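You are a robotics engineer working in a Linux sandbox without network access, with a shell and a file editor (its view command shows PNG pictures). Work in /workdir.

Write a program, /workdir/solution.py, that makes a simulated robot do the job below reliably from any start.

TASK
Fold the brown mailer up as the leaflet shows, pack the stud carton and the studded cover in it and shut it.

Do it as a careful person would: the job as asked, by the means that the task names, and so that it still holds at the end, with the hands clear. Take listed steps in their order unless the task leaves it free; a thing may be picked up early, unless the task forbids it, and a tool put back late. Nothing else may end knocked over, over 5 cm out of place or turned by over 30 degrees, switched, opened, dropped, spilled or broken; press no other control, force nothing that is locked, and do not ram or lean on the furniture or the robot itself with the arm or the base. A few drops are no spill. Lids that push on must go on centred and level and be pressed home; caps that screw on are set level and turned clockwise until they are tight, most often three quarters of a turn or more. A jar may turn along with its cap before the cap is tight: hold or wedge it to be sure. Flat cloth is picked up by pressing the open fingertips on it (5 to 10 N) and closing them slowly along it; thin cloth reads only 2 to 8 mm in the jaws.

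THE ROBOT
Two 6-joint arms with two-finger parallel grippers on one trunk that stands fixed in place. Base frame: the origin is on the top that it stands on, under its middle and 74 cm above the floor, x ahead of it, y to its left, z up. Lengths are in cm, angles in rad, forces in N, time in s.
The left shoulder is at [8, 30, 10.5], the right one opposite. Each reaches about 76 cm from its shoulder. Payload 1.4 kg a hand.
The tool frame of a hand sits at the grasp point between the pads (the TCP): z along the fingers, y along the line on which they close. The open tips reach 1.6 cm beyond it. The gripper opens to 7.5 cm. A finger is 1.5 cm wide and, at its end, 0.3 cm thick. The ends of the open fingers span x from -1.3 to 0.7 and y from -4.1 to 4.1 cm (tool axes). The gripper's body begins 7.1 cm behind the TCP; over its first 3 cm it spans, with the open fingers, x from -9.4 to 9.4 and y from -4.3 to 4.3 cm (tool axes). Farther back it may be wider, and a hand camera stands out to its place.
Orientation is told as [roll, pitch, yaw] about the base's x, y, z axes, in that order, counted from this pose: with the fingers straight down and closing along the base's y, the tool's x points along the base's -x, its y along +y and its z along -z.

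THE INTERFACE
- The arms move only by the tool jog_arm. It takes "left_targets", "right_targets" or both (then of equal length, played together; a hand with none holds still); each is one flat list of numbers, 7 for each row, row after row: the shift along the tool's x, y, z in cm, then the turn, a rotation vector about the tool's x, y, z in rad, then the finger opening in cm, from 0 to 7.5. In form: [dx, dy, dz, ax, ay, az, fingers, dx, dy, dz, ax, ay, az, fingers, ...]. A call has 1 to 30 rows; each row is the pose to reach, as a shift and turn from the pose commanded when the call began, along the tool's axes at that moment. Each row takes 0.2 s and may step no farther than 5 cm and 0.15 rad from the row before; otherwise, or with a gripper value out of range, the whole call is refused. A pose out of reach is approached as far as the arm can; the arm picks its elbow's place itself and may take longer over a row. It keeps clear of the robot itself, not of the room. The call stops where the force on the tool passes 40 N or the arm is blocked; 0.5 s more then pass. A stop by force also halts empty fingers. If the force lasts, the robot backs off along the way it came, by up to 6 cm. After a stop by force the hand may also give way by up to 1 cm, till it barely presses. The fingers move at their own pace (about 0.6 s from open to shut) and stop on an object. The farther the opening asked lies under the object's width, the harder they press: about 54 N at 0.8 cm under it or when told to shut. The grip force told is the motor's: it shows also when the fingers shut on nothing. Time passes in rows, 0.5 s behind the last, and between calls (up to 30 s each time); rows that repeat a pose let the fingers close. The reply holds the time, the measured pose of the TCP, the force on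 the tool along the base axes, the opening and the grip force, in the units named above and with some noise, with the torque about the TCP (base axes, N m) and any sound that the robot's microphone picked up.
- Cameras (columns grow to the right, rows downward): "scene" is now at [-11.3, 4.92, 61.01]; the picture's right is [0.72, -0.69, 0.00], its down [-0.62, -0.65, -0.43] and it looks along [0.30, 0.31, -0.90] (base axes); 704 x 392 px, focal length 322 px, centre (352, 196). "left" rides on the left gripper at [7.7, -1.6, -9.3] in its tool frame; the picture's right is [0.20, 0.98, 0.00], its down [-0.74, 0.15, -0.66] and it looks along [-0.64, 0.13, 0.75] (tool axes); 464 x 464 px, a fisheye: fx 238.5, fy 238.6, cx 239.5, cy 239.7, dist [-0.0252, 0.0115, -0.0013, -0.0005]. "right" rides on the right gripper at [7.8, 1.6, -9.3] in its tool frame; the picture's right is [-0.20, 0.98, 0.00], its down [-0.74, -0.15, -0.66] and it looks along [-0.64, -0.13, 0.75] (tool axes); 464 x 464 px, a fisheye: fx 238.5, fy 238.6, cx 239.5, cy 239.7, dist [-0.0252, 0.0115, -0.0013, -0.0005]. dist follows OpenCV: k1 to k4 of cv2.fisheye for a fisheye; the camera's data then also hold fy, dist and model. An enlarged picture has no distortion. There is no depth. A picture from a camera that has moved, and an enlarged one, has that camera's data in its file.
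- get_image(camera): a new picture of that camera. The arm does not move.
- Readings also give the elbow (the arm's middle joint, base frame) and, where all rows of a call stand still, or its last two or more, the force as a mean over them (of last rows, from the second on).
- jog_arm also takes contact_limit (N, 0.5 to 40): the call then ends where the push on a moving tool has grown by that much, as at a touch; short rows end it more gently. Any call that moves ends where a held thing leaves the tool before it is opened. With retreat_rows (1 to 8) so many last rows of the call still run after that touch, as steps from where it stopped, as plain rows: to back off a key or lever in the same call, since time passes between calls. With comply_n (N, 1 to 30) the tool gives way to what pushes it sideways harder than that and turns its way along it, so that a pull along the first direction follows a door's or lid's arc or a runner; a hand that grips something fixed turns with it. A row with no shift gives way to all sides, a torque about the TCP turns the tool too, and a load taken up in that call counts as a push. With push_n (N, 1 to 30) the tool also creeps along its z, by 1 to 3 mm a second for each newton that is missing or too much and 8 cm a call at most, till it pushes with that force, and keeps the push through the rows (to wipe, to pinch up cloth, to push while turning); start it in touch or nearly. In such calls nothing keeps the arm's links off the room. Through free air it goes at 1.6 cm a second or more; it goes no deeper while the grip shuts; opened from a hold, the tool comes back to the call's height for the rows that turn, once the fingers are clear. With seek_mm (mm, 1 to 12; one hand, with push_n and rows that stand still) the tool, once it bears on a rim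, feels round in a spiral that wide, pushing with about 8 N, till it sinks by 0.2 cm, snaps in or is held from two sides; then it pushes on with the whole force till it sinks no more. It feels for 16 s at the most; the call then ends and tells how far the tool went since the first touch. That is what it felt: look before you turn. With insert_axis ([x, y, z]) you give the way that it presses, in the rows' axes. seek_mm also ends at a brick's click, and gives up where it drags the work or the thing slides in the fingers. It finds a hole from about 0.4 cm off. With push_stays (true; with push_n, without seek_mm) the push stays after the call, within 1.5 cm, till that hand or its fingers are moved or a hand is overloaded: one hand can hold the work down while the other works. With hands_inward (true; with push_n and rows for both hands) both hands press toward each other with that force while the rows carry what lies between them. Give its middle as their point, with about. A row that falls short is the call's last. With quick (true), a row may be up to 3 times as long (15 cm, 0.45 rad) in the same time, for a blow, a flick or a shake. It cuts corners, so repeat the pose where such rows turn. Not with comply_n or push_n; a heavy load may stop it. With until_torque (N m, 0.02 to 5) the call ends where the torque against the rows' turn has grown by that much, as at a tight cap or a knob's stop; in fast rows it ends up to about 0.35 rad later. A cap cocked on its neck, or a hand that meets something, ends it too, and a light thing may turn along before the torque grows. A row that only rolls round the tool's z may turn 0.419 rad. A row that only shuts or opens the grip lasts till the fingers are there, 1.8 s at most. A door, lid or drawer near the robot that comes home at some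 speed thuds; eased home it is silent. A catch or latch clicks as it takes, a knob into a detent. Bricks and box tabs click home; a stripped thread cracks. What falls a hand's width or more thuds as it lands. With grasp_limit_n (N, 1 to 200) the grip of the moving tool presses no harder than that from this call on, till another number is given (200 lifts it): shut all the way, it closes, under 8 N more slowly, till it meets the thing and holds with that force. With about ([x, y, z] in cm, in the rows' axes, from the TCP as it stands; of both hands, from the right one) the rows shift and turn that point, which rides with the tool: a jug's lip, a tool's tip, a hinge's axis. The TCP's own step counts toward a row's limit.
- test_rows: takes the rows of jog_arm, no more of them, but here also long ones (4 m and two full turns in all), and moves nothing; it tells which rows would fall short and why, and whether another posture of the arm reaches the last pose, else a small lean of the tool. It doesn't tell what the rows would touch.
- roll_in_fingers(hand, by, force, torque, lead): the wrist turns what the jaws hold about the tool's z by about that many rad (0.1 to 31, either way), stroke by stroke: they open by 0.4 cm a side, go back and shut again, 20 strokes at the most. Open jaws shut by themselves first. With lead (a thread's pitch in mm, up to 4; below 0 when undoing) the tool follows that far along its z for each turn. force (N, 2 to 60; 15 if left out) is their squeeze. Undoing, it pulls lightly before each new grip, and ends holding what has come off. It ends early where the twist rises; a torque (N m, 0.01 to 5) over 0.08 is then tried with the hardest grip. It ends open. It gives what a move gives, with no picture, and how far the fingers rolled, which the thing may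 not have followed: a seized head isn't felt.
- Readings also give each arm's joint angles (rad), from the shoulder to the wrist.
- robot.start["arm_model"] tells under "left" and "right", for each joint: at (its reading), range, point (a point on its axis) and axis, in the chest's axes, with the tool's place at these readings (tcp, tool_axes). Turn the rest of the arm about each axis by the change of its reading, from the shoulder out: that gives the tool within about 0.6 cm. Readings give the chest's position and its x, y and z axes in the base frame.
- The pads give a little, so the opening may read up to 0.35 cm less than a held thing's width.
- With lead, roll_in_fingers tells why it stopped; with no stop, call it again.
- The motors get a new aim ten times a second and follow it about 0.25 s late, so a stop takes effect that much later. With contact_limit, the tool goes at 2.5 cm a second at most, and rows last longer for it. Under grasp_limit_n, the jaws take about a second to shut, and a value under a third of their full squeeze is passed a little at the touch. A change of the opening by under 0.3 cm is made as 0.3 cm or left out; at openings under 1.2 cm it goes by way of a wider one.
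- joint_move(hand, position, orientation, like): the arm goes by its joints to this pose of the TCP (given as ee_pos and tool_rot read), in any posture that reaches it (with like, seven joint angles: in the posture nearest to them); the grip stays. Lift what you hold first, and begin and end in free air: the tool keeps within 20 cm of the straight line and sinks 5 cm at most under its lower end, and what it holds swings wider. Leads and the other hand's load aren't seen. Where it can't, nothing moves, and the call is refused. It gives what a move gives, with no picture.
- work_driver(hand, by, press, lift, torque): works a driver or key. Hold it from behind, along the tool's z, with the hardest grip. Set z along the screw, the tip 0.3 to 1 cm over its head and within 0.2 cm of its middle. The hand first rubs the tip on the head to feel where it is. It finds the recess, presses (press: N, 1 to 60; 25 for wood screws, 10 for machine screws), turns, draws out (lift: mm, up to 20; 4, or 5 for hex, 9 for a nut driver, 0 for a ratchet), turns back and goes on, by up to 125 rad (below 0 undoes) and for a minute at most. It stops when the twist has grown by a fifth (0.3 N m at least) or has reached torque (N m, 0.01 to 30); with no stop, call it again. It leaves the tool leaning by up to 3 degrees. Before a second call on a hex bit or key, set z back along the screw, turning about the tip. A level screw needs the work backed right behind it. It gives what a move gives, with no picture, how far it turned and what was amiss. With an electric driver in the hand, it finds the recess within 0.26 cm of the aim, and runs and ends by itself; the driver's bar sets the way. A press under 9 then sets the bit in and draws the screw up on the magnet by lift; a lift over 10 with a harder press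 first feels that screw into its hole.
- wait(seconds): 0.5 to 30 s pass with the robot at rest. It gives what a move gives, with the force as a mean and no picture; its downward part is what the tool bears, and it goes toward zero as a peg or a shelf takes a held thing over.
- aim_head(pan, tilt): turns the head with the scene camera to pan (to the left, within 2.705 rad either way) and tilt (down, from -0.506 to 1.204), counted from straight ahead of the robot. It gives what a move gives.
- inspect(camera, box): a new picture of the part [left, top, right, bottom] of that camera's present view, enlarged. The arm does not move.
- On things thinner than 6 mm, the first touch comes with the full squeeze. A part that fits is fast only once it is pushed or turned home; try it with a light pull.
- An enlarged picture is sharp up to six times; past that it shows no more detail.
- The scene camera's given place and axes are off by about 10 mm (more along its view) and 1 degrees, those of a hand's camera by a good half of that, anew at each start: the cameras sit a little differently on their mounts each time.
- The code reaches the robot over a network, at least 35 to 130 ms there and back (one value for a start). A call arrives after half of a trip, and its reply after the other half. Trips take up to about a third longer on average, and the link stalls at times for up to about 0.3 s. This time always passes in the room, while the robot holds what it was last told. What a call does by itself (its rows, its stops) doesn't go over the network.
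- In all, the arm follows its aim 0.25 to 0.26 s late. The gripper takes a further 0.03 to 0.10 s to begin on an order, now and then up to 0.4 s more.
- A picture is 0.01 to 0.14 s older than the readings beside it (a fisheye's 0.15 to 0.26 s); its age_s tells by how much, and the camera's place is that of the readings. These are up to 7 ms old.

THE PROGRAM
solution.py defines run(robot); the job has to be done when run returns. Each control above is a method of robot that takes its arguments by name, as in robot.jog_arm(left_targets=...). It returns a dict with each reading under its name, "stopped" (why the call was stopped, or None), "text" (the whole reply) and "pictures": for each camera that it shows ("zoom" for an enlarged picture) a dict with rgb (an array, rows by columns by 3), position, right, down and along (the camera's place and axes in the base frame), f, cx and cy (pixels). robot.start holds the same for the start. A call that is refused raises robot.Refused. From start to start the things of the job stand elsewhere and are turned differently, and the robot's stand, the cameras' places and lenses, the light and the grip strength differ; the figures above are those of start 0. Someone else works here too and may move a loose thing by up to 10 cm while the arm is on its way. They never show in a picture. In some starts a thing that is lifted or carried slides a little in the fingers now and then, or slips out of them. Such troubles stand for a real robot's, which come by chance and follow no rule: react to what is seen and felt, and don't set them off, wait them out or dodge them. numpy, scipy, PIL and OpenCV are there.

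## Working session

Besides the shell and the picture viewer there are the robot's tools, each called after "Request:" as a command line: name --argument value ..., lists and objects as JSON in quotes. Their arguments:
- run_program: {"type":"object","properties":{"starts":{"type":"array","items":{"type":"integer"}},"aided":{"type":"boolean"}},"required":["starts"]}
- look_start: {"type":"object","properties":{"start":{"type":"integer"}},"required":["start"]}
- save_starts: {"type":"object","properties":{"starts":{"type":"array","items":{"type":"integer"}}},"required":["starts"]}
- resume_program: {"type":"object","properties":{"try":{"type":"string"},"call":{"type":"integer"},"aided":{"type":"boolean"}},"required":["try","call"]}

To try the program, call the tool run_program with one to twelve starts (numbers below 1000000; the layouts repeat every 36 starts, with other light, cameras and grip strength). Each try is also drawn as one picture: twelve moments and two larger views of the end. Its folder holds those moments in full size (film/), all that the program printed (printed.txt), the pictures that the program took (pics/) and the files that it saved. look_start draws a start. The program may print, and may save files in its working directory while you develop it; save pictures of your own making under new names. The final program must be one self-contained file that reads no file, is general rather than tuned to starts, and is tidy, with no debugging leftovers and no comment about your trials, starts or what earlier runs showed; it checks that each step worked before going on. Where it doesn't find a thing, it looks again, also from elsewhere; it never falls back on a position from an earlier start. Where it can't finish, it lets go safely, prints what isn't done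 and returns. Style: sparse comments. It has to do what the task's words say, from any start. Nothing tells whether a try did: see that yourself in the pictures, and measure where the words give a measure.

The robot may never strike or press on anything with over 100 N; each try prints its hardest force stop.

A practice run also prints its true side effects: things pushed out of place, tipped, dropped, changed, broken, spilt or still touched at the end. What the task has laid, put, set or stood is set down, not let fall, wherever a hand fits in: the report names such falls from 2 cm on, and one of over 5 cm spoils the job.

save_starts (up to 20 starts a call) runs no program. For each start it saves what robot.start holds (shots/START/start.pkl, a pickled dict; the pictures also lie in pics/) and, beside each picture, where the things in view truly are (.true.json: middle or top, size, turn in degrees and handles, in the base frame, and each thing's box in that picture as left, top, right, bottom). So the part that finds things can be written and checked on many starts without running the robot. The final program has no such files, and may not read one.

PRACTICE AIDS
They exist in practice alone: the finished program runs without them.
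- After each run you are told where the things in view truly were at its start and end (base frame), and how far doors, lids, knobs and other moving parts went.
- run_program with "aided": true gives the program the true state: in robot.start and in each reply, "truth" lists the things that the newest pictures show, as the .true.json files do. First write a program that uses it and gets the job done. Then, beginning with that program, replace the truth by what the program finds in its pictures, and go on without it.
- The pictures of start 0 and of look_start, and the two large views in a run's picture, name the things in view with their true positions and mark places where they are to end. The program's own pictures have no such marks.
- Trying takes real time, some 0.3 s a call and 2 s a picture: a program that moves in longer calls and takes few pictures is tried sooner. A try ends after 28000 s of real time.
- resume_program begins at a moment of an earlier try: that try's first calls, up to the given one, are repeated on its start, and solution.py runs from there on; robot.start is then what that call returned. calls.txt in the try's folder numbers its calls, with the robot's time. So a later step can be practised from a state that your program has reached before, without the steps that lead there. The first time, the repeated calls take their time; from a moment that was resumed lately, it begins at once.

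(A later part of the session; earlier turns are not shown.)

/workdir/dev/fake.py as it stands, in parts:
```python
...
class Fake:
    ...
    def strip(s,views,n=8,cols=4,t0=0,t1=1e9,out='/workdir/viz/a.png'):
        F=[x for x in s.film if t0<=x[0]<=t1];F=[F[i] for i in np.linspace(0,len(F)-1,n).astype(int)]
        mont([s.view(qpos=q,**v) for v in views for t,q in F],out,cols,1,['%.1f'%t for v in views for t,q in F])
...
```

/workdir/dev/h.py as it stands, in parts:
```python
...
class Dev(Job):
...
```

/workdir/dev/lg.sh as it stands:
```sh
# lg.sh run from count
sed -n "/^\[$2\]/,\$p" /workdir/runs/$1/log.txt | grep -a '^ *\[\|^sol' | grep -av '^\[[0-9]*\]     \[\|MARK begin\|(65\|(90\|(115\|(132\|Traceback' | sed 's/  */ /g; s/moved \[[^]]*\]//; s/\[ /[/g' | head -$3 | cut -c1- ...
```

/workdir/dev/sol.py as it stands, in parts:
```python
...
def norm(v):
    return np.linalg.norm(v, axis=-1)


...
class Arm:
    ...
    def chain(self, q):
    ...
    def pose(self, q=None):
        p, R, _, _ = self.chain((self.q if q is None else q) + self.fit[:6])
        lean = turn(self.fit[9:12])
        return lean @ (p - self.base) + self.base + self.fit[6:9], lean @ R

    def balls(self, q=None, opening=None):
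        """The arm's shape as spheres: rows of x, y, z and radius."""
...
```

```bash
cd /workdir; cat > dev/st.py <<'E'
# st.py RUNGLOB "step regex" keys [tags regex]
import sys,re,glob
for d in sorted(glob.glob(f'/workdir/runs/{sys.argv[1]}*')):
    on=False; keys=sys.argv[3].split(','); tags=sys.argv[4] if len(sys.argv)>4 else '.'
    for l in open(d+'/log.txt',errors='ignore'):
        l=re.sub(r' +',' ',l).replace('[ ','[').replace(' ]',']').strip()
        n=re.match(r'\[(\d+)\] (.*)',l)
        if 'MARK begin' in l: on=bool(re.search(sys.argv[2],l))
        if not on: continue
        A=' '.join(f'{k}={m[1]}' for k in keys for m in [re.search(rf'\b{k}=(\S+)',l)] if m)
        if 'box' in keys and (m:=re.search(r'box (\[.*?\])( tilt \d+)?',l)): A+=' '+m[1]+(m[2] or '')
        if 'MARK begin' in l: print('==',d.split('start')[-1],n[1],A)
        elif l.startswith('sol.'): print('  !',l.split(': ',1)[1][:90])
        elif n and ' tip ' in l and re.search(tags,n[2].split(' tip')[0]):
            t=[float(x) for x in re.search(r'tip \[(.*?)\]',l)[1].split()]
            print('  ',n[2].split(' tip')[0],'%.1f %.1f %.1f'%tuple(t),*( [re.search(r'F\[.*?\]',l)[0].replace(' ','')] if 'F' in keys else []),'op',re.search(r' op (\S+)',l)[1],A)
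        elif n and 'LOOK' in l and re.search(tags,'LOOK'): print('  ',re.search(r'LOOK.*?\]',l)[0],A)
E
python dev/st.py 089 "rolling the left" lOW,lWT,lIW,F "caged|backed|low|squeezed"
```

```text
== 111 381 lOW=47 lWT=15
   caged -0.1 11.4 5.2 F[-1.1,4.8,0.0] op 5.74 lOW=90 lWT=53 lIW=10
   backed 0.0 10.6 4.5 F[-0.4,3.2,1.6] op 4.71 lOW=90 lWT=99 lIW=12
   low 0.3 10.1 4.0 F[-1.4,2.6,3.6] op 3.5 lOW=90 lWT=100 lIW=30
   squeezed 0.5 10.1 3.2 F[-0.2,-0.5,4.9] op 1.41 lOW=90 lWT=77 lIW=92
  ! the inner wall was not caught
== 111 401 lOW=51 lWT=58 lIW=50
   caged -0.6 12.0 4.1 F[-1.6,3.6,-2.5] op 5.74 lOW=90 lWT=58 lIW=50
   backed -0.5 11.9 3.9 F[-1.2,4.2,0.3] op 4.75 lOW=90 lWT=67 lIW=57
   low -0.3 11.9 3.1 F[-1.3,4.7,1.3] op 3.34 lOW=90 lWT=80 lIW=66
   squeezed -0.1 11.6 2.5 F[-0.8,0.4,5.7] op 0.87 lOW=90 lWT=72 lIW=108
== 114 400 lOW=48 lWT=12
   caged -0.1 11.5 5.1 F[-1.9,5.8,0.1] op 5.67 lOW=90 lWT=51 lIW=12
   backed 0.1 10.6 4.5 F[-1.0,2.8,1.4] op 4.67 lOW=90 lWT=99 lIW=12
   low 0.4 10.2 4.0 F[-1.2,2.6,3.7] op 3.5 lOW=90 lWT=99 lIW=28
   squeezed 0.6 10.1 3.4 F[-1.4,-0.4,5.4] op 1.45 lOW=89 lWT=81 lIW=86
  ! the inner wall was not caught
== 114 418 lOW=52 lWT=58 lIW=47
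   caged -0.5 11.9 4.3 F[-1.0,4.7,-2.0] op 5.75 lOW=90 lWT=58 lIW=47
   backed -0.3 11.8 3.9 F[-1.5,4.3,-0.1] op 4.65 lOW=90 lWT=69 lIW=54
   low -0.2 11.8 3.0 F[0.0,4.3,1.8] op 3.42 lOW=90 lWT=82 lIW=63
   squeezed -0.1 11.6 2.4 F[0.0,0.6,3.3] op 0.88 lOW=90 lWT=69 lIW=111
== 120 374 lOW=47 lWT=12
   caged -0.2 11.8 5.1 F[-1.2,5.3,0.7] op 5.7 lOW=90 lWT=51 lIW=11
   backed 0.2 10.6 4.8 F[-1.7,3.5,2.1] op 4.59 lOW=90 lWT=99 lIW=11
   low 0.4 9.9 4.1 F[-1.2,2.6,3.1] op 3.44 lOW=90 lWT=100 lIW=28
   squeezed 0.6 10.0 3.5 F[-1.2,-1.3,5.8] op 1.37 lOW=89 lWT=80 lIW=88
  ! the inner wall was not caught
== 120 394 lOW=52 lWT=59 lIW=49
   caged -0.7 12.0 4.1 F[-1.1,4.1,-2.9] op 5.7 lOW=86 lWT=58 lIW=49
   backed -0.3 11.6 4.0 F[-1.1,4.6,0.1] op 4.62 lOW=90 lWT=69 lIW=56
   low -0.2 11.5 3.0 F[-0.7,3.7,1.1] op 3.4 lOW=90 lWT=82 lIW=66
   squeezed -0.1 11.4 2.3 F[0.4,-0.6,2.9] op 0.89 lOW=90 lWT=72 lIW=108
== 123 422 lOW=38 lWT=12
   caged -0.2 12.1 4.8 F[-2.0,7.6,0.0] op 5.62 lOW=90 lWT=48 lIW=10
   backed 0.1 10.7 4.8 F[-1.3,3.7,2.2] op 4.6 lOW=90 lWT=99 lIW=10
   low 0.4 9.9 4.1 F[-0.9,2.9,2.3] op 3.45 lOW=90 lWT=100 lIW=27
   squeezed 0.6 9.8 3.4 F[-0.3,-0.5,4.3] op 1.4 lOW=90 lWT=79 lIW=89
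  ! the inner wall was not caught
== 123 442 lOW=50 lWT=59 lIW=48
   caged -0.6 12.2 4.2 F[0.2,5.8,-2.1] op 5.75 lOW=88 lWT=58 lIW=48
   backed -0.4 12.1 4.1 F[-0.4,3.0,1.3] op 4.7 lOW=90 lWT=67 lIW=54
   low -0.2 12.0 3.2 F[-0.8,4.7,1.6] op 3.4 lOW=90 lWT=80 lIW=64
   squeezed -0.2 11.7 2.6 F[0.8,1.5,4.6] op 0.9 lOW=90 lWT=71 lIW=110
== 126 372 lOW=48 lWT=18
   caged -0.3 11.5 4.8 F[-0.2,4.1,0.3] op 5.69 lOW=90 lWT=57 lIW=10
   backed -0.1 10.4 4.3 F[-0.6,1.4,2.3] op 4.6 lOW=90 lWT=99 lIW=13
   low 0.1 9.9 3.7 F[-0.7,2.5,2.7] op 3.45 lOW=90 lWT=100 lIW=34
   squeezed 0.2 10.1 3.0 F[-0.9,0.2,5.9] op 1.47 lOW=89 lWT=79 lIW=90
  ! the inner wall was not caught
== 126 392 lOW=52 lWT=59 lIW=50
   caged -0.8 11.9 4.0 F[0.5,4.2,-1.7] op 5.71 lOW=88 lWT=58 lIW=49
   backed -0.6 11.7 3.6 F[-0.7,4.7,1.1] op 4.68 lOW=90 lWT=70 lIW=58
   low -0.6 11.6 2.7 F[-0.3,3.0,1.3] op 3.48 lOW=90 lWT=82 lIW=66
   squeezed -0.4 11.2 2.3 F[0.8,-0.3,5.6] op 0.88 lOW=90 lWT=70 lIW=110
== 129 334 lOW=48 lWT=10
   caged -0.2 11.5 4.7 F[-0.7,5.1,0.7] op 5.7 lOW=90 lWT=56 lIW=10
   backed 0.0 10.3 4.4 F[1.5,1.9,2.9] op 4.74 lOW=90 lWT=99 lIW=13
   low 0.1 9.8 3.5 F[-0.9,2.0,2.4] op 3.5 lOW=90 lWT=99 lIW=35
   squeezed 0.3 9.8 2.8 F[0.3,-1.2,4.9] op 1.49 lOW=90 lWT=76 lIW=93
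  ! the inner wall was not caught
== 129 352 lOW=52 lWT=58 lIW=51
   caged -0.7 11.9 3.9 F[1.3,2.4,0.2] op 5.74 lOW=90 lWT=58 lIW=51
   backed -0.6 11.8 3.5 F[-2.2,5.3,0.0] op 4.68 lOW=90 lWT=69 lIW=59
   low -0.6 11.8 2.5 F[-0.7,5.3,0.9] op 3.38 lOW=90 lWT=81 lIW=68
   squeezed -0.5 11.5 1.8 F[0.8,-0.1,3.5] op 0.9 lOW=90 lWT=68 lIW=112
```

```bash
cd /workdir; python dev/st.py 089 "rolling the right" BW,lBE,rOW,rWT,rIW "caged|ear|low|squeezed" | cut -c1-100
```

```text
== 111 334 BW=69 lBE=82 rOW=51
   caged 0.1 12.7 4.4 op 5.59 BW=69 lBE=82 rOW=94 rWT=50 rIW=10
  ! the card is not in the jaws
== 111 350 BW=69 lBE=81 rOW=52 rWT=22 rIW=2
   caged -0.2 11.6 4.5 op 5.78 BW=68 lBE=81 rOW=90 rWT=45 rIW=37
   ear 3.7 10.8 3.7 op 0.19 BW=69 lBE=92 rOW=90 rWT=47 rIW=32
   low -0.4 10.8 2.6 op 3.34 BW=69 lBE=92 rOW=90 rWT=99 rIW=48
   squeezed -0.3 10.4 2.3 op 0.84 BW=90 lBE=93 rOW=90 rWT=70 rIW=110
== 114 374 BW=68 lBE=84 rOW=50 rWT=4
   caged 0.2 11.6 5.1 op 5.65 BW=68 lBE=84 rOW=91 rWT=50 rIW=13
   ear 3.6 11.0 3.5 op 0.2 BW=68 lBE=96 rOW=90 rWT=54 rIW=10
   low 0.1 10.2 3.4 op 3.45 BW=68 lBE=96 rOW=90 rWT=99 rIW=37
   squeezed 0.2 10.2 2.7 op 0.88 BW=68 lBE=96 rOW=90 rWT=70 rIW=110
== 117 305 BW=70 lBE=75 rOW=51
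   caged -0.2 11.5 4.8 op 5.7 BW=69 lBE=75 rOW=91 rWT=51 rIW=18
   ear 3.4 10.7 3.4 op 0.22 BW=70 lBE=94 rOW=91 rWT=52 rIW=14
   low 0.1 10.4 3.2 op 3.58 BW=70 lBE=94 rOW=90 rWT=99 rIW=39
   squeezed -0.0 10.2 2.5 op 1.44 BW=70 lBE=94 rOW=90 rWT=75 rIW=95
  ! the inner wall was not caught
== 117 329 BW=78 lBE=76 rOW=52 rWT=58 rIW=51
  ! the box was moved
== 117 334 BW=78 lBE=76 rOW=52 rWT=58 rIW=51
  ! the box was moved
== 117 339 BW=78 lBE=76 rOW=52 rWT=58 rIW=51
  ! the box was moved
  ! it did not work in four attempts
== 120 325 BW=70 lBE=81 rOW=50
   caged -0.1 12.5 4.2 op 5.62 BW=70 lBE=81 rOW=92 rWT=52 rIW=9
  ! the card is not in the jaws
== 120 341 BW=70 lBE=81 rOW=52 rWT=23 rIW=2
   caged -0.3 11.4 4.7 op 5.66 BW=70 lBE=81 rOW=90 rWT=50 rIW=27
   ear 3.5 10.4 3.6 op 0.18 BW=84 lBE=91 rOW=90 rWT=51 rIW=23
   low -0.2 10.6 3.0 op 3.48 BW=89 lBE=92 rOW=90 rWT=99 rIW=42
   squeezed -0.1 10.4 2.4 op 0.85 BW=89 lBE=93 rOW=90 rWT=70 rIW=110
== 123 354 BW=59 lBE=59 rOW=50
   caged 0.2 12.6 4.7 op 5.62 BW=59 lBE=59 rOW=93 rWT=40 rIW=12
  ! the card is not in the jaws
== 123 370 BW=59 lBE=58 rOW=51 rWT=18 rIW=2
   caged -0.1 11.3 4.9 op 5.67 BW=60 lBE=58 rOW=90 rWT=38 rIW=36
  ! the card is not in the jaws
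== 123 391 BW=60 lBE=51 rOW=51 rWT=20 rIW=15
   caged -0.3 11.7 4.6 op 5.7 BW=61 lBE=52 rOW=90 rWT=34 rIW=49
   ear 3.6 10.7 3.9 op 0.2 BW=61 lBE=90 rOW=90 rWT=36 rIW=42
   low -0.4 10.8 2.7 op 3.45 BW=61 lBE=91 rOW=90 rWT=96 rIW=50
   squeezed -0.3 10.5 2.3 op 0.85 BW=88 lBE=92 rOW=90 rWT=70 rIW=110
== 126 324 BW=69 lBE=83 rOW=50 rWT=6
   caged -0.1 11.9 4.8 op 5.62 BW=69 lBE=83 rOW=91 rWT=51 rIW=14
  ! the card is not in the jaws
== 126 340 BW=58 lBE=75 rOW=51 rWT=23 rIW=2
   caged -0.1 11.6 4.8 op 5.73 BW=61 lBE=75 rOW=90 rWT=37 rIW=40
   ear 3.3 10.5 3.2 op 0.21 BW=62 lBE=93 rOW=90 rWT=40 rIW=31
   low -0.2 10.6 3.2 op 3.35 BW=62 lBE=93 rOW=90 rWT=98 rIW=42
   squeezed -0.0 10.5 2.6 op 0.85 BW=62 lBE=93 rOW=90 rWT=71 rIW=109
== 129 308 BW=68 lBE=79 rOW=50 rWT=9
   caged -0.0 11.5 5.1 op 5.67 BW=68 lBE=79 rOW=91 rWT=49 rIW=16
   ear 3.2 10.8 3.0 op 0.22 BW=68 lBE=94 rOW=90 rWT=51 rIW=14
   low 0.1 10.4 3.3 op 3.47 BW=68 lBE=94 rOW=90 rWT=99 rIW=37
   squeezed 0.2 10.3 2.7 op 0.87 BW=68 lBE=95 rOW=90 rWT=69 rIW=111
== 135 359 BW=68 lBE=85 rOW=52 rWT=7
   caged 0.2 12.7 4.3 op 5.6 BW=68 lBE=85 rOW=94 rWT=49 rIW=8
  ! the card is not in the jaws
== 135 375 BW=68 lBE=84 rOW=52 rWT=22 rIW=2
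   caged -0.3 11.4 4.6 op 5.7 BW=68 lBE=84 rOW=90 rWT=45 rIW=34
   ear 3.5 10.4 3.6 op 0.2 BW=68 lBE=91 rOW=90 rWT=46 rIW=30
   low -0.4 10.6 3.1 op 3.38 BW=68 lBE=92 rOW=90 rWT=99 rIW=44
   squeezed -0.3 10.4 2.5 op 0.85 BW=89 lBE=93 rOW=90 rWT=70 rIW=110
  ! a move ended early (out of reach)
== 135 405 BW=80 lBE=85 rOW=54 rWT=54 rIW=60
  ! the box was moved
== 135 410 BW=80 lBE=85 rOW=54 rWT=54 rIW=60
  ! the box was moved
  ! it did not work in four attempts
== 138 320 BW=69 lBE=77 rOW=49 rWT=7
   caged -0.2 11.6 4.8 op 5.67 BW=70 lBE=77 rOW=90 rWT=52 rIW=14
   ear 3.2 10.9 3.1 op 0.21 BW=70 lBE=95 rOW=90 rWT=53 rIW=10
   low 0.1 10.1 3.5 op 3.45 BW=70 lBE=94 rOW=90 rWT=99 rIW=35
   squeezed 0.2 10.1 3.1 op 1.32 BW=70 lBE=95 rOW=89 rWT=75 rIW=96
  ! the inner wall was not caught
== 138 344 BW=78 lBE=77 rOW=51 rWT=58 rIW=52
  ! the box was moved
== 138 349 BW=78 lBE=77 rOW=51 rWT=58 rIW=52
  ! the box was moved
== 138 356 BW=78 lBE=77 rOW=51 rWT=58 rIW=52
  ! the box was moved
  ! it did not work in four attempts
== 141 374 BW=58 lBE=59 rOW=49
   caged -0.1 11.2 4.9 op 5.65 BW=58 lBE=59 rOW=91 rWT=41 rIW=27
  ! the card is not in the jaws
== 141 390 BW=59 lBE=50 rOW=51 rWT=21 rIW=12
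   caged 0.0 11.9 4.6 op 5.74 BW=60 lBE=52 rOW=90 rWT=30 rIW=50
   ear 4.2 10.5 4.7 op 0.18 BW=60 lBE=92 rOW=90 rWT=35 rIW=40
   low -0.4 10.6 2.7 op 3.34 BW=60 lBE=94 rOW=90 rWT=43 rIW=104
   squeezed -0.5 10.7 1.4 op 0.82 BW=92 lBE=94 rOW=90 rWT=56 rIW=123
  ! the tabs did not click home
== 141 457 BW=75 lBE=68 rOW=52 rWT=34 rIW=71
  ! the box was moved
== 141 462 BW=75 lBE=68 rOW=52 rWT=34 rIW=71
  ! the box was moved
  ! it did not work in four attempts
```

```bash
cd /workdir; python dev/st.py 089 "folding the left ears" BW,lBE,FW,lFE,F "back ear" | cut -c1-100 | paste - - ; python dev/st.py 089 "folding the right ears" BW,rBE,F "back ear" | cut -c1-100 | paste - -; python dev/st.py 089 "raising the left side" BW,lBE,rBE,FW,lFE,rFE "xx"
```

```text
== 111 258 BW=70 lBE=-2 FW=88 lFE=-3	   back ear 6.5 8.0 3.8 F[-0.2,5.2,0.4] op 0.0 BW=92 lBE=12 FW=92 lFE=-3
== 111 276 BW=74 lBE=9 FW=90 lFE=83	   back ear 6.5 8.0 3.6 F[2.2,5.3,1.7] op 0.0 BW=92 lBE=13 FW=92 lFE=83
== 111 288 BW=77 lBE=10 FW=90 lFE=85	   back ear 5.1 7.4 3.3 F[-2.1,3.1,0.4] op 0.0 BW=69 lBE=141 FW=90 lFE=85
== 114 298 BW=69 FW=87	   back ear 6.2 7.8 4.0 F[-1.1,4.2,0.9] op 0.0 BW=92 lBE=11 FW=91
== 114 316 BW=74 lBE=11 FW=89 lFE=78	   back ear 6.2 8.0 3.4 F[0.8,3.7,0.4] op 0.0 BW=92 lBE=30 FW=91 lFE=78
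== 114 328 BW=78 lBE=28 FW=90 lFE=78	   back ear 5.0 7.5 3.5 F[-1.6,2.5,0.4] op 0.0 BW=68 lBE=146 FW=90 lFE=78
== 117 251 BW=71 FW=87	   back ear 5.4 7.7 3.7 F[-2.3,3.4,1.0] op 0.0 BW=70 lBE=131 FW=88
== 120 249 BW=71 FW=87 lFE=-7	   back ear 6.3 8.0 3.8 F[-1.0,4.1,1.0] op 0.0 BW=92 lBE=18 FW=92 lFE=-7
== 120 267 BW=75 lBE=14 FW=90 lFE=80	   back ear 6.2 8.1 3.5 F[-0.2,4.4,-0.5] op 0.0 BW=92 lBE=30 FW=92 lFE=80
== 120 279 BW=78 lBE=28 FW=92 lFE=80	   back ear 5.0 7.7 3.5 F[-2.0,2.1,0.8] op 0.0 BW=70 lBE=140 FW=91 lFE=80
== 123 290 BW=72 FW=88	   back ear 5.9 8.1 3.9 F[-0.3,3.9,1.7] op 0.0 BW=92 lBE=14 FW=92
== 123 308 BW=74 lBE=13 FW=90 lFE=81	   back ear 5.8 8.0 3.7 F[-1.3,3.9,1.4] op 0.0 BW=92 lBE=14 FW=92 lFE=81
== 126 272 BW=71 FW=88	   back ear 5.0 7.6 3.1 F[-2.1,2.8,1.0] op 0.0 BW=68 lBE=143 FW=89
== 129 256 BW=70 lBE=-2 FW=89	   back ear 4.9 7.5 2.9 F[-2.2,3.0,0.1] op 0.0 BW=67 lBE=137 FW=88
== 135 307 BW=71 FW=88 lFE=-2	   back ear 5.2 7.7 3.7 F[-2.4,3.1,1.3] op 0.0 BW=68 lBE=146 FW=90
== 138 268 BW=68 lBE=-3 FW=89	   back ear 5.0 7.7 3.0 F[-2.8,1.8,1.4] op 0.0 BW=69 lBE=133 FW=89
== 141 308 BW=70 FW=88 lFE=-5	   back ear 6.2 7.8 3.8 F[-1.6,4.3,1.4] op 0.0 BW=92 lBE=12 FW=92 lFE=-5
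== 141 326 BW=74 lBE=11 FW=90 lFE=83	   back ear 6.0 7.9 3.6 F[-1.6,5.5,0.6] op 0.0 BW=92 lBE=12 FW=92 lFE=83
== 111 243 BW=78	   back ear 4.2 7.1 2.3 F[-1.1,-1.2,1.1] op 0.0 BW=72 rBE=144
== 114 283 BW=78	   back ear 4.8 7.6 2.9 F[0.0,-2.1,2.2] op 0.0 BW=69 rBE=141
== 117 236 BW=77	   back ear 4.7 7.8 2.8 F[-0.5,-2.3,1.5] op 0.0 BW=72 rBE=141
== 120 234 BW=78	   back ear 4.4 7.6 2.3 F[0.2,-1.9,1.2] op 0.0 BW=72 rBE=139
== 123 275 BW=78	   back ear 4.4 7.4 2.3 F[0.7,-1.6,1.3] op 0.0 BW=72 rBE=134
== 126 257 BW=78	   back ear 4.6 7.5 2.8 F[-0.4,-2.1,0.7] op 0.0 BW=71 rBE=135
== 129 241 BW=78	   back ear 4.7 7.6 2.8 F[-1.6,-2.8,0.7] op 0.0 BW=70 rBE=139
== 135 292 BW=77	   back ear 4.4 7.5 2.2 F[1.0,-2.0,1.1] op 0.0 BW=71 rBE=142
== 138 253 BW=78	   back ear 4.7 7.6 2.9 F[-0.6,-2.6,1.5] op 0.0 BW=68 rBE=140
== 141 293 BW=78	   back ear 4.2 7.4 2.3 F[-0.9,-1.9,0.9] op 0.0 BW=71 rBE=133
== 111 300 BW=69 lBE=82 rBE=83 FW=91 lFE=87 rFE=87
== 114 340 BW=68 lBE=85 rBE=82 FW=90 lFE=87 rFE=83
== 117 269 BW=70 lBE=76 rBE=81 FW=88 lFE=78 rFE=86
== 120 291 BW=70 lBE=81 rBE=81 FW=90 lFE=87 rFE=82
== 123 320 BW=78 lBE=14 rBE=77 FW=91 lFE=81 rFE=82
== 126 290 BW=68 lBE=83 rBE=78 FW=89 lFE=86 rFE=84
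== 129 274 BW=68 lBE=80 rBE=81 FW=88 lFE=84 rFE=85
== 135 325 BW=68 lBE=85 rBE=83 FW=90 lFE=86 rFE=86
== 138 286 BW=69 lBE=77 rBE=81 FW=89 lFE=83 rFE=81
== 141 338 BW=78 lBE=12 rBE=77 FW=92 lFE=83 rFE=81
```

```bash
cd /workdir; for s in 135 141; do python dev/st.py 089_start$s "rolling the right" FW,BW,rFE,rBE,rWT,rIW,F,box "squeezed|light|slid" | cut -c1-150 | head -16; done; grep -a "TXT\|STOP\|TIGHT" runs/089_start135/log.txt | cut -c1-420
```

```text
== 135 359 FW=87 BW=68 rFE=86 rBE=83 rWT=7 [28.1 7.4 9.]
  ! the card is not in the jaws
== 135 375 FW=85 BW=68 rFE=87 rBE=83 rWT=22 rIW=2 [26.4 16.4 4.]
   squeezed -0.3 10.4 2.5 F[-0.5,-0.1,6.5] op 0.85 FW=86 BW=89 rFE=90 rBE=90 rWT=70 rIW=110 [28. 8.5 8.]
  ! a move ended early (out of reach)
== 135 405 FW=85 BW=80 rFE=87 rBE=83 rWT=54 rIW=60 [27.1 6.3 6.]
  ! the box was moved
== 135 410 FW=85 BW=80 rFE=87 rBE=83 rWT=54 rIW=60 [27.1 6.3 6.]
  ! the box was moved
  ! it did not work in four attempts
== 141 374 FW=86 BW=58 rFE=84 rBE=77 [27.1 8.3 7.]
  ! the card is not in the jaws
== 141 390 FW=86 BW=59 rFE=84 rBE=77 rWT=21 rIW=12 [26.1 11.5 2.]
   squeezed -0.5 10.7 1.4 F[1.3,5.0,1.7] op 0.82 FW=87 BW=92 rFE=90 rBE=90 rWT=56 rIW=123 [28. 7.9 4.]
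   light 0.80 14.6 -1.0 10.7 3.0 F[0.5,1.0,-1.7] op 0.94 FW=87 BW=92 rFE=90 rBE=90 rWT=56 rIW=122 [27.7 7.3 2.] tilt 3
   slid 0 -1.1 10.7 1.7 F[-3.9,-2.5,17.8] op 0.82 FW=87 BW=91 rFE=90 rBE=90 rWT=60 rIW=120 [27.7 7.4 2.]
   light 0.86 10.8 -1.1 10.6 3.1 F[-1.0,0.7,1.4] op 0.96 FW=87 BW=92 rFE=90 rBE=90 rWT=56 rIW=122 [27.7 7.3 2.] tilt 2
   slid 0 -0.9 10.7 1.1 F[-1.8,-1.4,9.7] op 0.9 FW=87 BW=91 rFE=90 rBE=90 rWT=60 rIW=119 [27.7 7.4 2.]
   light 0.87 6.6 -1.0 10.9 3.1 F[0.0,0.3,0.8] op 0.97 FW=87 BW=91 rFE=90 rBE=90 rWT=58 rIW=120 [27.6 7.1 2.] tilt 3
   slid 0 -1.0 10.7 1.8 F[-3.4,-2.5,16.5] op 0.82 FW=87 BW=91 rFE=90 rBE=90 rWT=60 rIW=120 [27.6 7.4 2.]
   light 0.85 6.6 -0.9 11.0 3.3 F[-0.7,-1.3,0.6] op 0.94 FW=87 BW=91 rFE=90 rBE=90 rWT=57 rIW=121 [27.7 6.9 2.] tilt 3
   slid 0 -0.7 10.5 0.8 F[0.3,-1.6,6.7] op 0.92 FW=87 BW=91 rFE=90 rBE=90 rWT=60 rIW=119 [27.7 7.5 2.]
   light 0.83 10.0 -1.1 11.4 3.0 F[-0.2,1.0,0.5] op 0.94 FW=87 BW=91 rFE=90 rBE=90 rWT=59 rIW=120 [27.6 6.5 1.] tilt 5
   slid 0 -0.9 10.6 0.8 F[-0.9,-0.7,7.8] op 0.9 FW=87 BW=91 rFE=90 rBE=90 rWT=61 rIW=119 [27.6 7.5 2.]
   light 0.84 32.7 -1.1 11.2 3.1 F[0.0,-0.3,0.0] op 0.85 FW=87 BW=91 rFE=90 rBE=90 rWT=58 rIW=122 [27.6 6.7 2.] tilt 3
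   slid 0 -0.9 10.7 1.2 F[-1.4,-1.7,10.3] op 0.9 FW=87 BW=91 rFE=90 rBE=90 rWT=60 rIW=119 [27.6 7.4 2.]
   [253] STOP stopped in row 8 (right hand): the held thing left the tool; the commanded pose is now the measured one
   [398] TXT ["right hand out of reach, approached as far as the arm can: row 1 (row 1: the arm can't take that pose from this posture; short by 0.0 cm and 0.052 rad)"]
```

```bash
cd /workdir; grep -a "table" runs/089_start108/log.txt | cut -c1-120; bash dev/lg.sh 089_start108 184 16 330; echo; bash dev/lg.sh 089_start132 83 14 330; echo; sed -n '/^\[115\]/,/^\[178\]/p' runs/089_start141/log.txt | tail -22 | sed 's/  */ /g' | cut -c1-200
```

```text
[60] MARK begin feeling for the table's edges t=82 box [ 20.1   1.5 167. ]  
[73] MARK table [37.69 55.54] t=107 box [ 20.1   1.5 167. ]  
[184] LOOK 0.034 err [0.09 -0.6 0.08]  0.3s
[184] MARK 26 1.12 t=284 box [25.7 -1.5 0. ] 
[193] LOOK 0.032 err [0.08 -0.62 -0.42]  0.2s
[193] MARK square t=303 box [27. -0.5 0. ] 
[196] LOOK 0.020 err [0.02 -0.65 -0.58]  0.2s
[198] tipped box [27.3 -0.5 0. ] tilt 12 LID=-2
[199] in tip [-8.76 6.65 0.63] F[0.2, -1.1, 2.4] op 7.5 box [27.3 -0.5 0. ] tilt 12 LID=-2
 [200] STOP stopped in row 8 (right hand): the held thing left the tool; the commanded pose is now the measured one
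 [201] TXT ["right hand out of reach, approached as far as the arm can: row 1 (row 1: the arm would meet the robot's body; short by 0.6 cm and 0.017 rad)"]
[201] FAILED play({arm: r[1:] for arm, r in rows.items()}, hold, **options)
sol.Failed: a move ended early (out of reach)
 [204] TIGHT arms 29.0 trunk 1.9 own -0.6
 [204] TXT ["right hand out of reach, approached as far as the arm can: row 2 (row 2: the arm would meet the robot's body; short by 1.6 cm and 0.017 rad)"]
 [205] STOP stopped in row 3 (right hand): the force on the tool passed its limit at 40 N (the readings are from after the stop); the commanded pose is now the measured one
 [207] MOVED box [28.1 -0.3 -2. ] [88.1 -5.4 -1. ]
 [207] TXT ['heard: thud, thud, thud']

[83] LOOK 0.036 err [0.07 -0.39 -0.32]  0.2s
[83] park cover right 0.5411362748761872 0 -30 [22.5 3. -45. ]
 [84] TIGHT arms 30.2 trunk 4.3 own 1.5
[86] hand cover 0.8383274078369141 [0.54 -17.7 25. ] err 0.7 0.1 0
 [87] TIGHT arms 30.1 trunk 4.4 own 1.5
 [87] TXT ["right hand out of reach, approached as far as the arm can: row 2 (row 2: the arm would meet the robot's body; short by 1.2 cm and 0.0 rad)"]
[87] LOST a move ended early (out of reach)
 [88] TIGHT arms 30.3 trunk 4.5 own 1.2
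 [89] TIGHT arms 30.3 trunk 4.5 own 1.3
[93] cover scene 0.92 [-0.04 -18. 25. ] err 0.2 -0.2 0
[93] park cover left 0.29466340702064375 0 -30 [21. 31. 105.]
[96] hand cover 0.785627007484436 [0.62 -16.66 24. ] err 0.8 1.1 -1
 [97] TXT ["left hand out of reach, approached as far as the arm can: row 1 (row 1: the arm would meet the robot's body; short by 1.5 cm and 0.017 rad)"]
[97] LOST a move ended early (out of reach)

[151] LOOK 0.038 err [-0.01 -0.22 -0.04] moved [ -0.51 0.18 -365.29] 0.2s
[155] [ 25.18 -2.39 -123.01] [ 25. -2.3 -131. ] [-1.02 -0.06 -1.16] [ 1.74 0.38 -0.77] 8.0 4.3
[156] [ 25.38 -2.46 -109.99] [ 25.4 -2.4 -116. ] [-1.46 0.08 -1.16] [ 1.65 0.24 -0.77] 8.6 3.0
[157] [ 25.58 -2.53 -96.96] [ 25.1 -2.7 -106. ] [-1.59 0.06 -1.16] [ 1.73 0.31 -0.77] 6.3 2.4
[158] [ 25.77 -2.6 -83.93] [ 24.8 -2.7 -97. ] [-1.25 -0.56 -1.16] [ 1.51 0.24 -0.77] 6.2 1.2
[159] [ 25.97 -2.67 -70.91] [ 24.6 -3.1 -88. ] [-0.64 -1.48 -1.16] [ 1.13 0.22 -0.77] 3.8 1.5
[160] [ 25.97 -2.67 -70.91] [ 24.6 -3.3 -88. ] [-0.09 -2.07 -1.16] [ 0.76 0.12 -0.77] 4.4 5.3
[164] LOOK 0.049 err [-0.01 -0.21 0.17] moved [-1.14 -0.93 -0.64] 0.2s
[168] [ 24.77 -3.31 -73.6 ] [ 24.8 -3.1 -81. ] [-1.06 0.95 -1.04] [ 1.13 -0.95 -0.82] 5.6 8.2
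[169] [ 24.94 -3.11 -59.37] [ 25.6 -3.4 -65. ] [-1.45 1.34 -1.04] [ 1.41 -1.04 -0.82] 4.5 7.4
[170] [ 25.12 -2.92 -45.14] [ 26. -3.5 -53. ] [-1.69 1.61 -1.04] [ 1.87 -0.78 -0.82] 4.4 7.4
[171] [ 25.3 -2.72 -30.91] [ 26.5 -3.4 -41. ] [-2.03 1.76 -1.04] [ 2.18 -0.12 -0.82] 6.5 4.3
[172] [ 25.48 -2.52 -16.68] [ 26.9 -2.9 -27. ] [-2.07 1.4 -1.04] [ 2.09 0.4 -0.82] 5.2 4.4
 [173] STOP stopped in row 3 (left hand): the force on the tool passed its limit at 40 N (the readings are from after the stop); the commanded pose is now the measured one
[173] FAILED kdir/dev/h.py", line 65, in play
 return super().play(rows,*a,**k)
 ~~~~~~~~~~~~^^^^^^^^^^^^^
 File "/workdir/dev/sol.py", line 236, in play
 raise Failed(f"a move ended early ({stopped})")
sol.Failed: a move ended early (stopped in row 3 (left hand): the force on the tool passed its limit at 40 N (the readings are from after the stop); the commanded pose is now the measured one)

[178] LOOK 0.061 err [ 0.13 -0.22 -0.28] moved [ 3.05 0.88 68.55] 0.4s
```

```bash
cd /workdir; python dev/st.py 089 "tucking" LID,FLAP,lWG,rWG,F,box "seated|down|pressed|LOOK" | cut -c1-150;  python dev/st.py 089 "wing" LID,lWG,rWG "poked|pinched" | cut -c1-100 | paste - - - | sed 's/\t/ /g; s/  */ /g'
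```

```text
== 111 565 FLAP=63 lWG=91 rWG=91 [28.5 -6.5 4.]
   LOOK 0.016 err [-0.04 0.01 0.75] LID=1/-0 FLAP=64/63
   LOOK 0.016 err [-0.05 0.02 0.42] LID=3/-0 FLAP=64/63
   seated 1.5 4.5 0.5 15.4 F[3.3,-1.2,8.4] op 3.53 LID=12 FLAP=109 lWG=91 rWG=91 [28.5 -6.4 4.]
   down -2.1 1.4 9.1 F[-0.3,1.1,5.0] op 3.57 LID=69 FLAP=129 lWG=91 rWG=91 [28.3 -5.5 6.]
   pressed -0.7 -0.2 7.6 F[1.1,-0.3,4.5] op 6.35 LID=79 FLAP=99 lWG=91 rWG=91 [29. -6.1 6.]
   LOOK 0.018 err [-0.03 0.05 0.53] LID=86/80 FLAP=93/98
== 114 542 FLAP=64 lWG=91 rWG=87 [27.7 -5.6 7.]
   LOOK 0.015 err [0.27 -0.4 -0.45] LID=1/1 FLAP=63/64
   LOOK 0.015 err [0.27 -0.4 -0.35] LID=2/1 FLAP=63/64
   seated 1.1 4.6 0.7 15.7 F[1.5,0.4,6.7] op 3.5 LID=11 FLAP=108 lWG=91 rWG=87 [27.7 -5.6 7.]
   down -2.1 1.6 8.8 F[-0.9,-0.2,6.1] op 3.55 LID=72 FLAP=121 lWG=91 rWG=89 [28.3 -4.5 8.]
   pressed -0.5 -0.2 8.0 F[0.6,0.6,3.8] op 6.38 LID=76 FLAP=100 lWG=91 rWG=89 [28.8 -4.7 8.]
   LOOK 0.022 err [0.14 -0.38 0.15] LID=86/76 FLAP=93/100
== 120 538 FLAP=65 lWG=90 rWG=91 [28.1 -6.5 4.]
   LOOK 0.018 err [0.33 0.08 0.69] LID=0/-0 FLAP=64/65
   LOOK 0.018 err [0.34 0.08 0.74] LID=0/-0 FLAP=64/65
   seated 1.5 4.8 0.6 15.9 F[3.4,-1.2,7.9] op 3.51 LID=10 FLAP=104 lWG=90 rWG=91 [28.1 -6.5 4.]
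   down -2.1 1.4 9.0 F[-0.8,-0.9,4.4] op 3.59 LID=71 FLAP=122 lWG=90 rWG=91 [28.6 -5.4 6.]
   pressed -0.1 -0.3 8.1 F[0.5,0.1,2.8] op 6.55 LID=75 FLAP=100 lWG=90 rWG=91 [29.3 -5.9 6.]
   LOOK 0.032 err [0.24 -0. 0.78] LID=86/76 FLAP=93/100
== 123 574 FLAP=66 lWG=91 rWG=89 [28. -6.6 5.]
   LOOK 0.016 err [0.17 0.04 0.42] LID=-1/-1 FLAP=64/66
   LOOK 0.016 err [0.15 0.07 0.07] LID=-1/-1 FLAP=64/66
   seated 1.3 4.8 0.7 15.9 F[2.2,0.9,8.8] op 3.6 LID=12 FLAP=97 lWG=91 rWG=89 [28. -6.5 5.]
   down -1.7 1.4 8.3 F[0.9,0.8,3.5] op 3.5 LID=78 FLAP=70 lWG=91 rWG=89 [32. -6.5 3.]
   pressed -1.1 0.3 7.3 F[-0.6,1.6,3.0] op 6.53 LID=83 FLAP=66 lWG=91 rWG=89 [31.9 -6.6 3.]
   LOOK 0.022 err [0.09 0.11 0.26] LID=50/50 FLAP=80/66
== 123 595 LID=50 FLAP=66 lWG=91 rWG=89 [31.9 -6.6 3.]
   LOOK 0.016 err [0.07 0.09 0.8] LID=50/53
  ! the box was moved
   LOOK 0.018 err [0.16 0.11 -0.3] LID=50/50 FLAP=80/66
== 123 600 LID=50 FLAP=66 lWG=91 rWG=89 [32.8 -4. 2.]
   LOOK 0.016 err [0.02 0.05 -0.55] LID=50/51
  ! the box was moved
   LOOK 0.021 err [0.06 0.16 0.82] LID=52/50
== 123 605 LID=50 FLAP=66 lWG=91 rWG=89 [32.1 -1.4 -7.]
   LOOK 0.013 err [0.05 0.01 -0.29] LID=53/57 FLAP=80/66
  ! the box was moved
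   LOOK 0.014 err [0.12 0.18 0.03] LID=49/50 FLAP=80/66
  ! it did not work in four attempts
== 126 520 FLAP=63 lWG=91 rWG=91 [28. -6.7 5.]
   LOOK 0.020 err [0.2 0.22 0.64] LID=0/-0 FLAP=63/63
   LOOK 0.020 err [0.19 0.23 0.71] LID=-0/-0 FLAP=63/63
   seated 2.0 4.5 0.6 15.5 F[1.4,-0.8,8.7] op 3.52 LID=11 FLAP=109 lWG=91 rWG=90 [28. -6.7 5.]
   down -2.3 1.4 8.7 F[1.3,-1.1,4.7] op 3.56 LID=70 FLAP=131 lWG=91 rWG=90 [27.9 -5.7 7.]
   pressed -0.6 -0.3 7.8 F[1.7,0.3,4.2] op 6.54 LID=77 FLAP=100 lWG=91 rWG=90 [28.5 -6.4 7.]
   LOOK 0.023 err [0.08 0.17 0.22] LID=86/78 FLAP=93/99
== 129 477 FLAP=63 lWG=91 rWG=91 [28.5 -6.1 5.]
   LOOK 0.018 err [0.01 -0.46 -0.12] LID=1/1 FLAP=64/63
   LOOK 0.017 err [-0.01 -0.45 -0.08] LID=1/1 FLAP=64/63
   seated 1.5 4.7 0.5 15.0 F[3.4,-1.1,8.1] op 3.66 LID=10 FLAP=117 lWG=91 rWG=91 [28.5 -6.1 5.]
   down -2.2 1.2 8.8 F[-1.1,-1.8,5.2] op 3.44 LID=70 FLAP=129 lWG=91 rWG=91 [28.4 -5.4 7.]
   pressed -0.1 -0.7 8.2 F[0.3,-0.7,3.8] op 6.57 LID=72 FLAP=102 lWG=91 rWG=91 [29. -5.8 7.]
   LOOK 0.019 err [-0.1 -0.38 -0.91] LID=86/76 FLAP=93/100
== 111 518 poked 2.2 9.4 10.4 op 6.04 rWG=93 pinched 1.1 6.2 4.1 12.3 op 2.55 rWG=154
== 111 553 rWG=91 poked 2.3 8.9 11.4 op 5.97 LID=2 lWG=107 rWG=91 pinched 1.2 6.0 4.0 12.4 op 2.55 lWG=155 rWG=91
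== 114 495 poked 2.3 8.9 11.3 op 6.05 LID=2 rWG=105 pinched 0.7 6.1 4.0 12.4 op 2.62 rWG=153
== 114 530 rWG=87 poked 2.6 9.0 11.7 op 6.08 LID=3 lWG=103 rWG=87 pinched 0.7 6.0 4.1 12.4 op 2.52 lWG=155 rWG=87
== 120 491 poked 2.3 8.8 11.1 op 5.96 rWG=100 pinched 0.3 6.4 4.0 12.4 op 2.52 rWG=154
== 120 526 rWG=91 poked 2.5 8.9 12.0 op 6.07 lWG=98 rWG=91 pinched 0.8 6.2 4.2 12.5 op 2.55 lWG=153 rWG=91
== 123 527 poked 2.3 9.0 11.0 op 6.1 rWG=99 pinched 1.3 6.3 3.9 12.3 op 2.67 LID=-2 rWG=153
== 123 562 rWG=89 poked 2.7 9.0 12.1 op 6.08 LID=2 lWG=104 rWG=89 pinched 0.8 5.9 4.0 12.2 op 2.58 LID=-2 lWG=154 rWG=89
== 126 473 poked 2.5 8.9 11.3 op 6.08 LID=2 rWG=107 pinched 0.5 6.2 4.1 12.4 op 2.59 rWG=154
== 126 508 LID=2 rWG=91 poked 2.1 8.9 11.5 op 6.08 LID=2 lWG=102 rWG=91 pinched 0.6 5.9 4.2 12.4 op 2.54 lWG=154 rWG=91
== 129 430 poked 2.4 8.9 11.5 op 6.01 LID=2 rWG=102 pinched 1.1 6.1 4.0 12.4 op 2.48 rWG=156
== 129 465 rWG=91 poked 2.3 8.9 11.3 op 6.01 LID=3 lWG=100 rWG=91 pinched 1.1 6.0 4.2 12.4 op 2.48 LID=2 lWG=154 rWG=91
```

```bash
cd /workdir; sed -n '199,203p' runs/089_start108/calls.txt | cut -c1-330; cat > /tmp/a.py <<'E'
import sys; sys.path.insert(0,'/workdir/dev')
from h import *
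def load(st,n):
    for g in glob.glob(f'/workdir/states/s{st}_*.pkl'):
        d=pickle.load(open(g,'rb'))
        if d['n']==n:
            j=Dev.__new__(Dev); j.__dict__.update(d); return j
def cl(j,a,q=None,op=None):
    b=a.balls(q,op); H=b[:36]; o=cdist(H[:,:3],b[36:43,:3])-b[36:43,3]-H[:,3:]
    t=norm(b[:,:2])-4.8-b[:,3]; bs=norm((H[:,:3]-a.base)[:,:2])-H[:,3]
    print('own %.1f'%o.min(),np.unravel_index(o.argmin(),o.shape),'trunk %.1f'%t.min(),b[t.argmin()],'base %.1f'%bs.min(),H[bs.argmin()],'low %.1f'%(b[:,2]-b[:,3]).min(),b[(b[:,2]-b[:,3]).argmin()],a.q if q is None else q)
if __name__=='__main__':
  for st,n in((108,199),):
    j=load(st,n); cl(j,j.right); print(j.right.fit,j.right.pose()[0],j.right.chain(j.right.q)[0]); print(j.right.limits)
E
cp /tmp/a.py dev/ld.py; python /tmp/a.py; grep -a "MARK square" runs/089*/log.txt | sed 's/  */ /g' | cut -c1-100; grep -a "MARK table" runs/089*/log.txt | sed 's/  */ /g' | cut -c1-70
```

```text
199 319.9 s jog_arm
200 322.3 s jog_arm
201 323.1 s jog_arm
202 324.9 s jog_arm
203 328.9 s jog_arm
own 5.3 (np.int64(35), np.int64(0)) trunk 1.8 [ 7.61 -6.92 21.25  3.7 ] base 10.5 [ 14.74 -20.88   6.77   2.1 ] low 0.6 [17.84 -7.59  1.14  0.5 ] [ 1.53 -0.44  2.77  0.04  2.24 -0.48]
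[-0.   -0.01  0.01  0.03  0.01 -0.05  0.88 -0.17 -0.33 -0.01 -0.01 -0.   -0.32  0.07 -0.79  0.01  0.01 -0.  ] [20.87 -7.57  3.58] [19.76 -6.43  4.39]
[[-2.56 -1.52  0.05 -1.52  0.05 -2.04]
 [ 3.    2.04  3.03  1.52  3.09  2.04]]
runs/089_start108/log.txt:[193] MARK square t=303 box [27. -0.5 0. ] 
runs/089_start111/log.txt:[197] MARK square t=303 box [25.8 -1.2 3. ] 
runs/089_start114/log.txt:[237] MARK square t=388 box [30.2 -0.7 0. ] 
runs/089_start117/log.txt:[190] MARK square t=295 box [30.2 -1. -1. ] 
runs/089_start120/log.txt:[188] MARK square t=307 box [30. -1.3 -1. ] 
runs/089_start123/log.txt:[229] MARK square t=359 box [29.9 -1.1 -1. ] 
runs/089_start126/log.txt:[212] MARK square t=343 box [30. -1.1 -2. ] 
runs/089_start129/log.txt:[196] MARK square t=314 box [29.8 -0.5 0. ] 
runs/089_start135/log.txt:[246] MARK square t=417 box [30.5 -0.8 1. ] 
runs/089_start138/log.txt:[208] MARK square t=351 box [30.2 -1.2 0. ] 
runs/089_start141/log.txt:[247] MARK square t=419 box [29.7 -1.1 1. ] 
runs/089_start108/log.txt:[73] MARK table [37.69 55.54] t=107 box [ 20
runs/089_start111/log.txt:[75] MARK table [37. 42.69] t=110 box [ 23.9
runs/089_start114/log.txt:[77] MARK table [43.19 42.62] t=118 box [ 28
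runs/089_start117/log.txt:[77] MARK table [43.19 42.93] t=114 box [ 18
runs/089_start120/log.txt:[69] MARK table [43.19 74.06] t=105 box [ 28
runs/089_start123/log.txt:[77] MARK table [41.81 39.12] t=116 box [ 29
runs/089_start126/log.txt:[77] MARK table [42.5 40.31] t=117 box [ 26.
runs/089_start129/log.txt:[69] MARK table [41.81 67.98] t=104 box [ 28
runs/089_start132/log.txt:[64] MARK table [37.69 33.88] t=98 box [ 23.
runs/089_start135/log.txt:[78] MARK table [43.19 42.62] t=129 box [ 24
runs/089_start138/log.txt:[81] MARK table [42.5 66.78] t=131 box [ 23.
runs/089_start141/log.txt:[77] MARK table [42.5 34.75] t=123 box [ 26.
```

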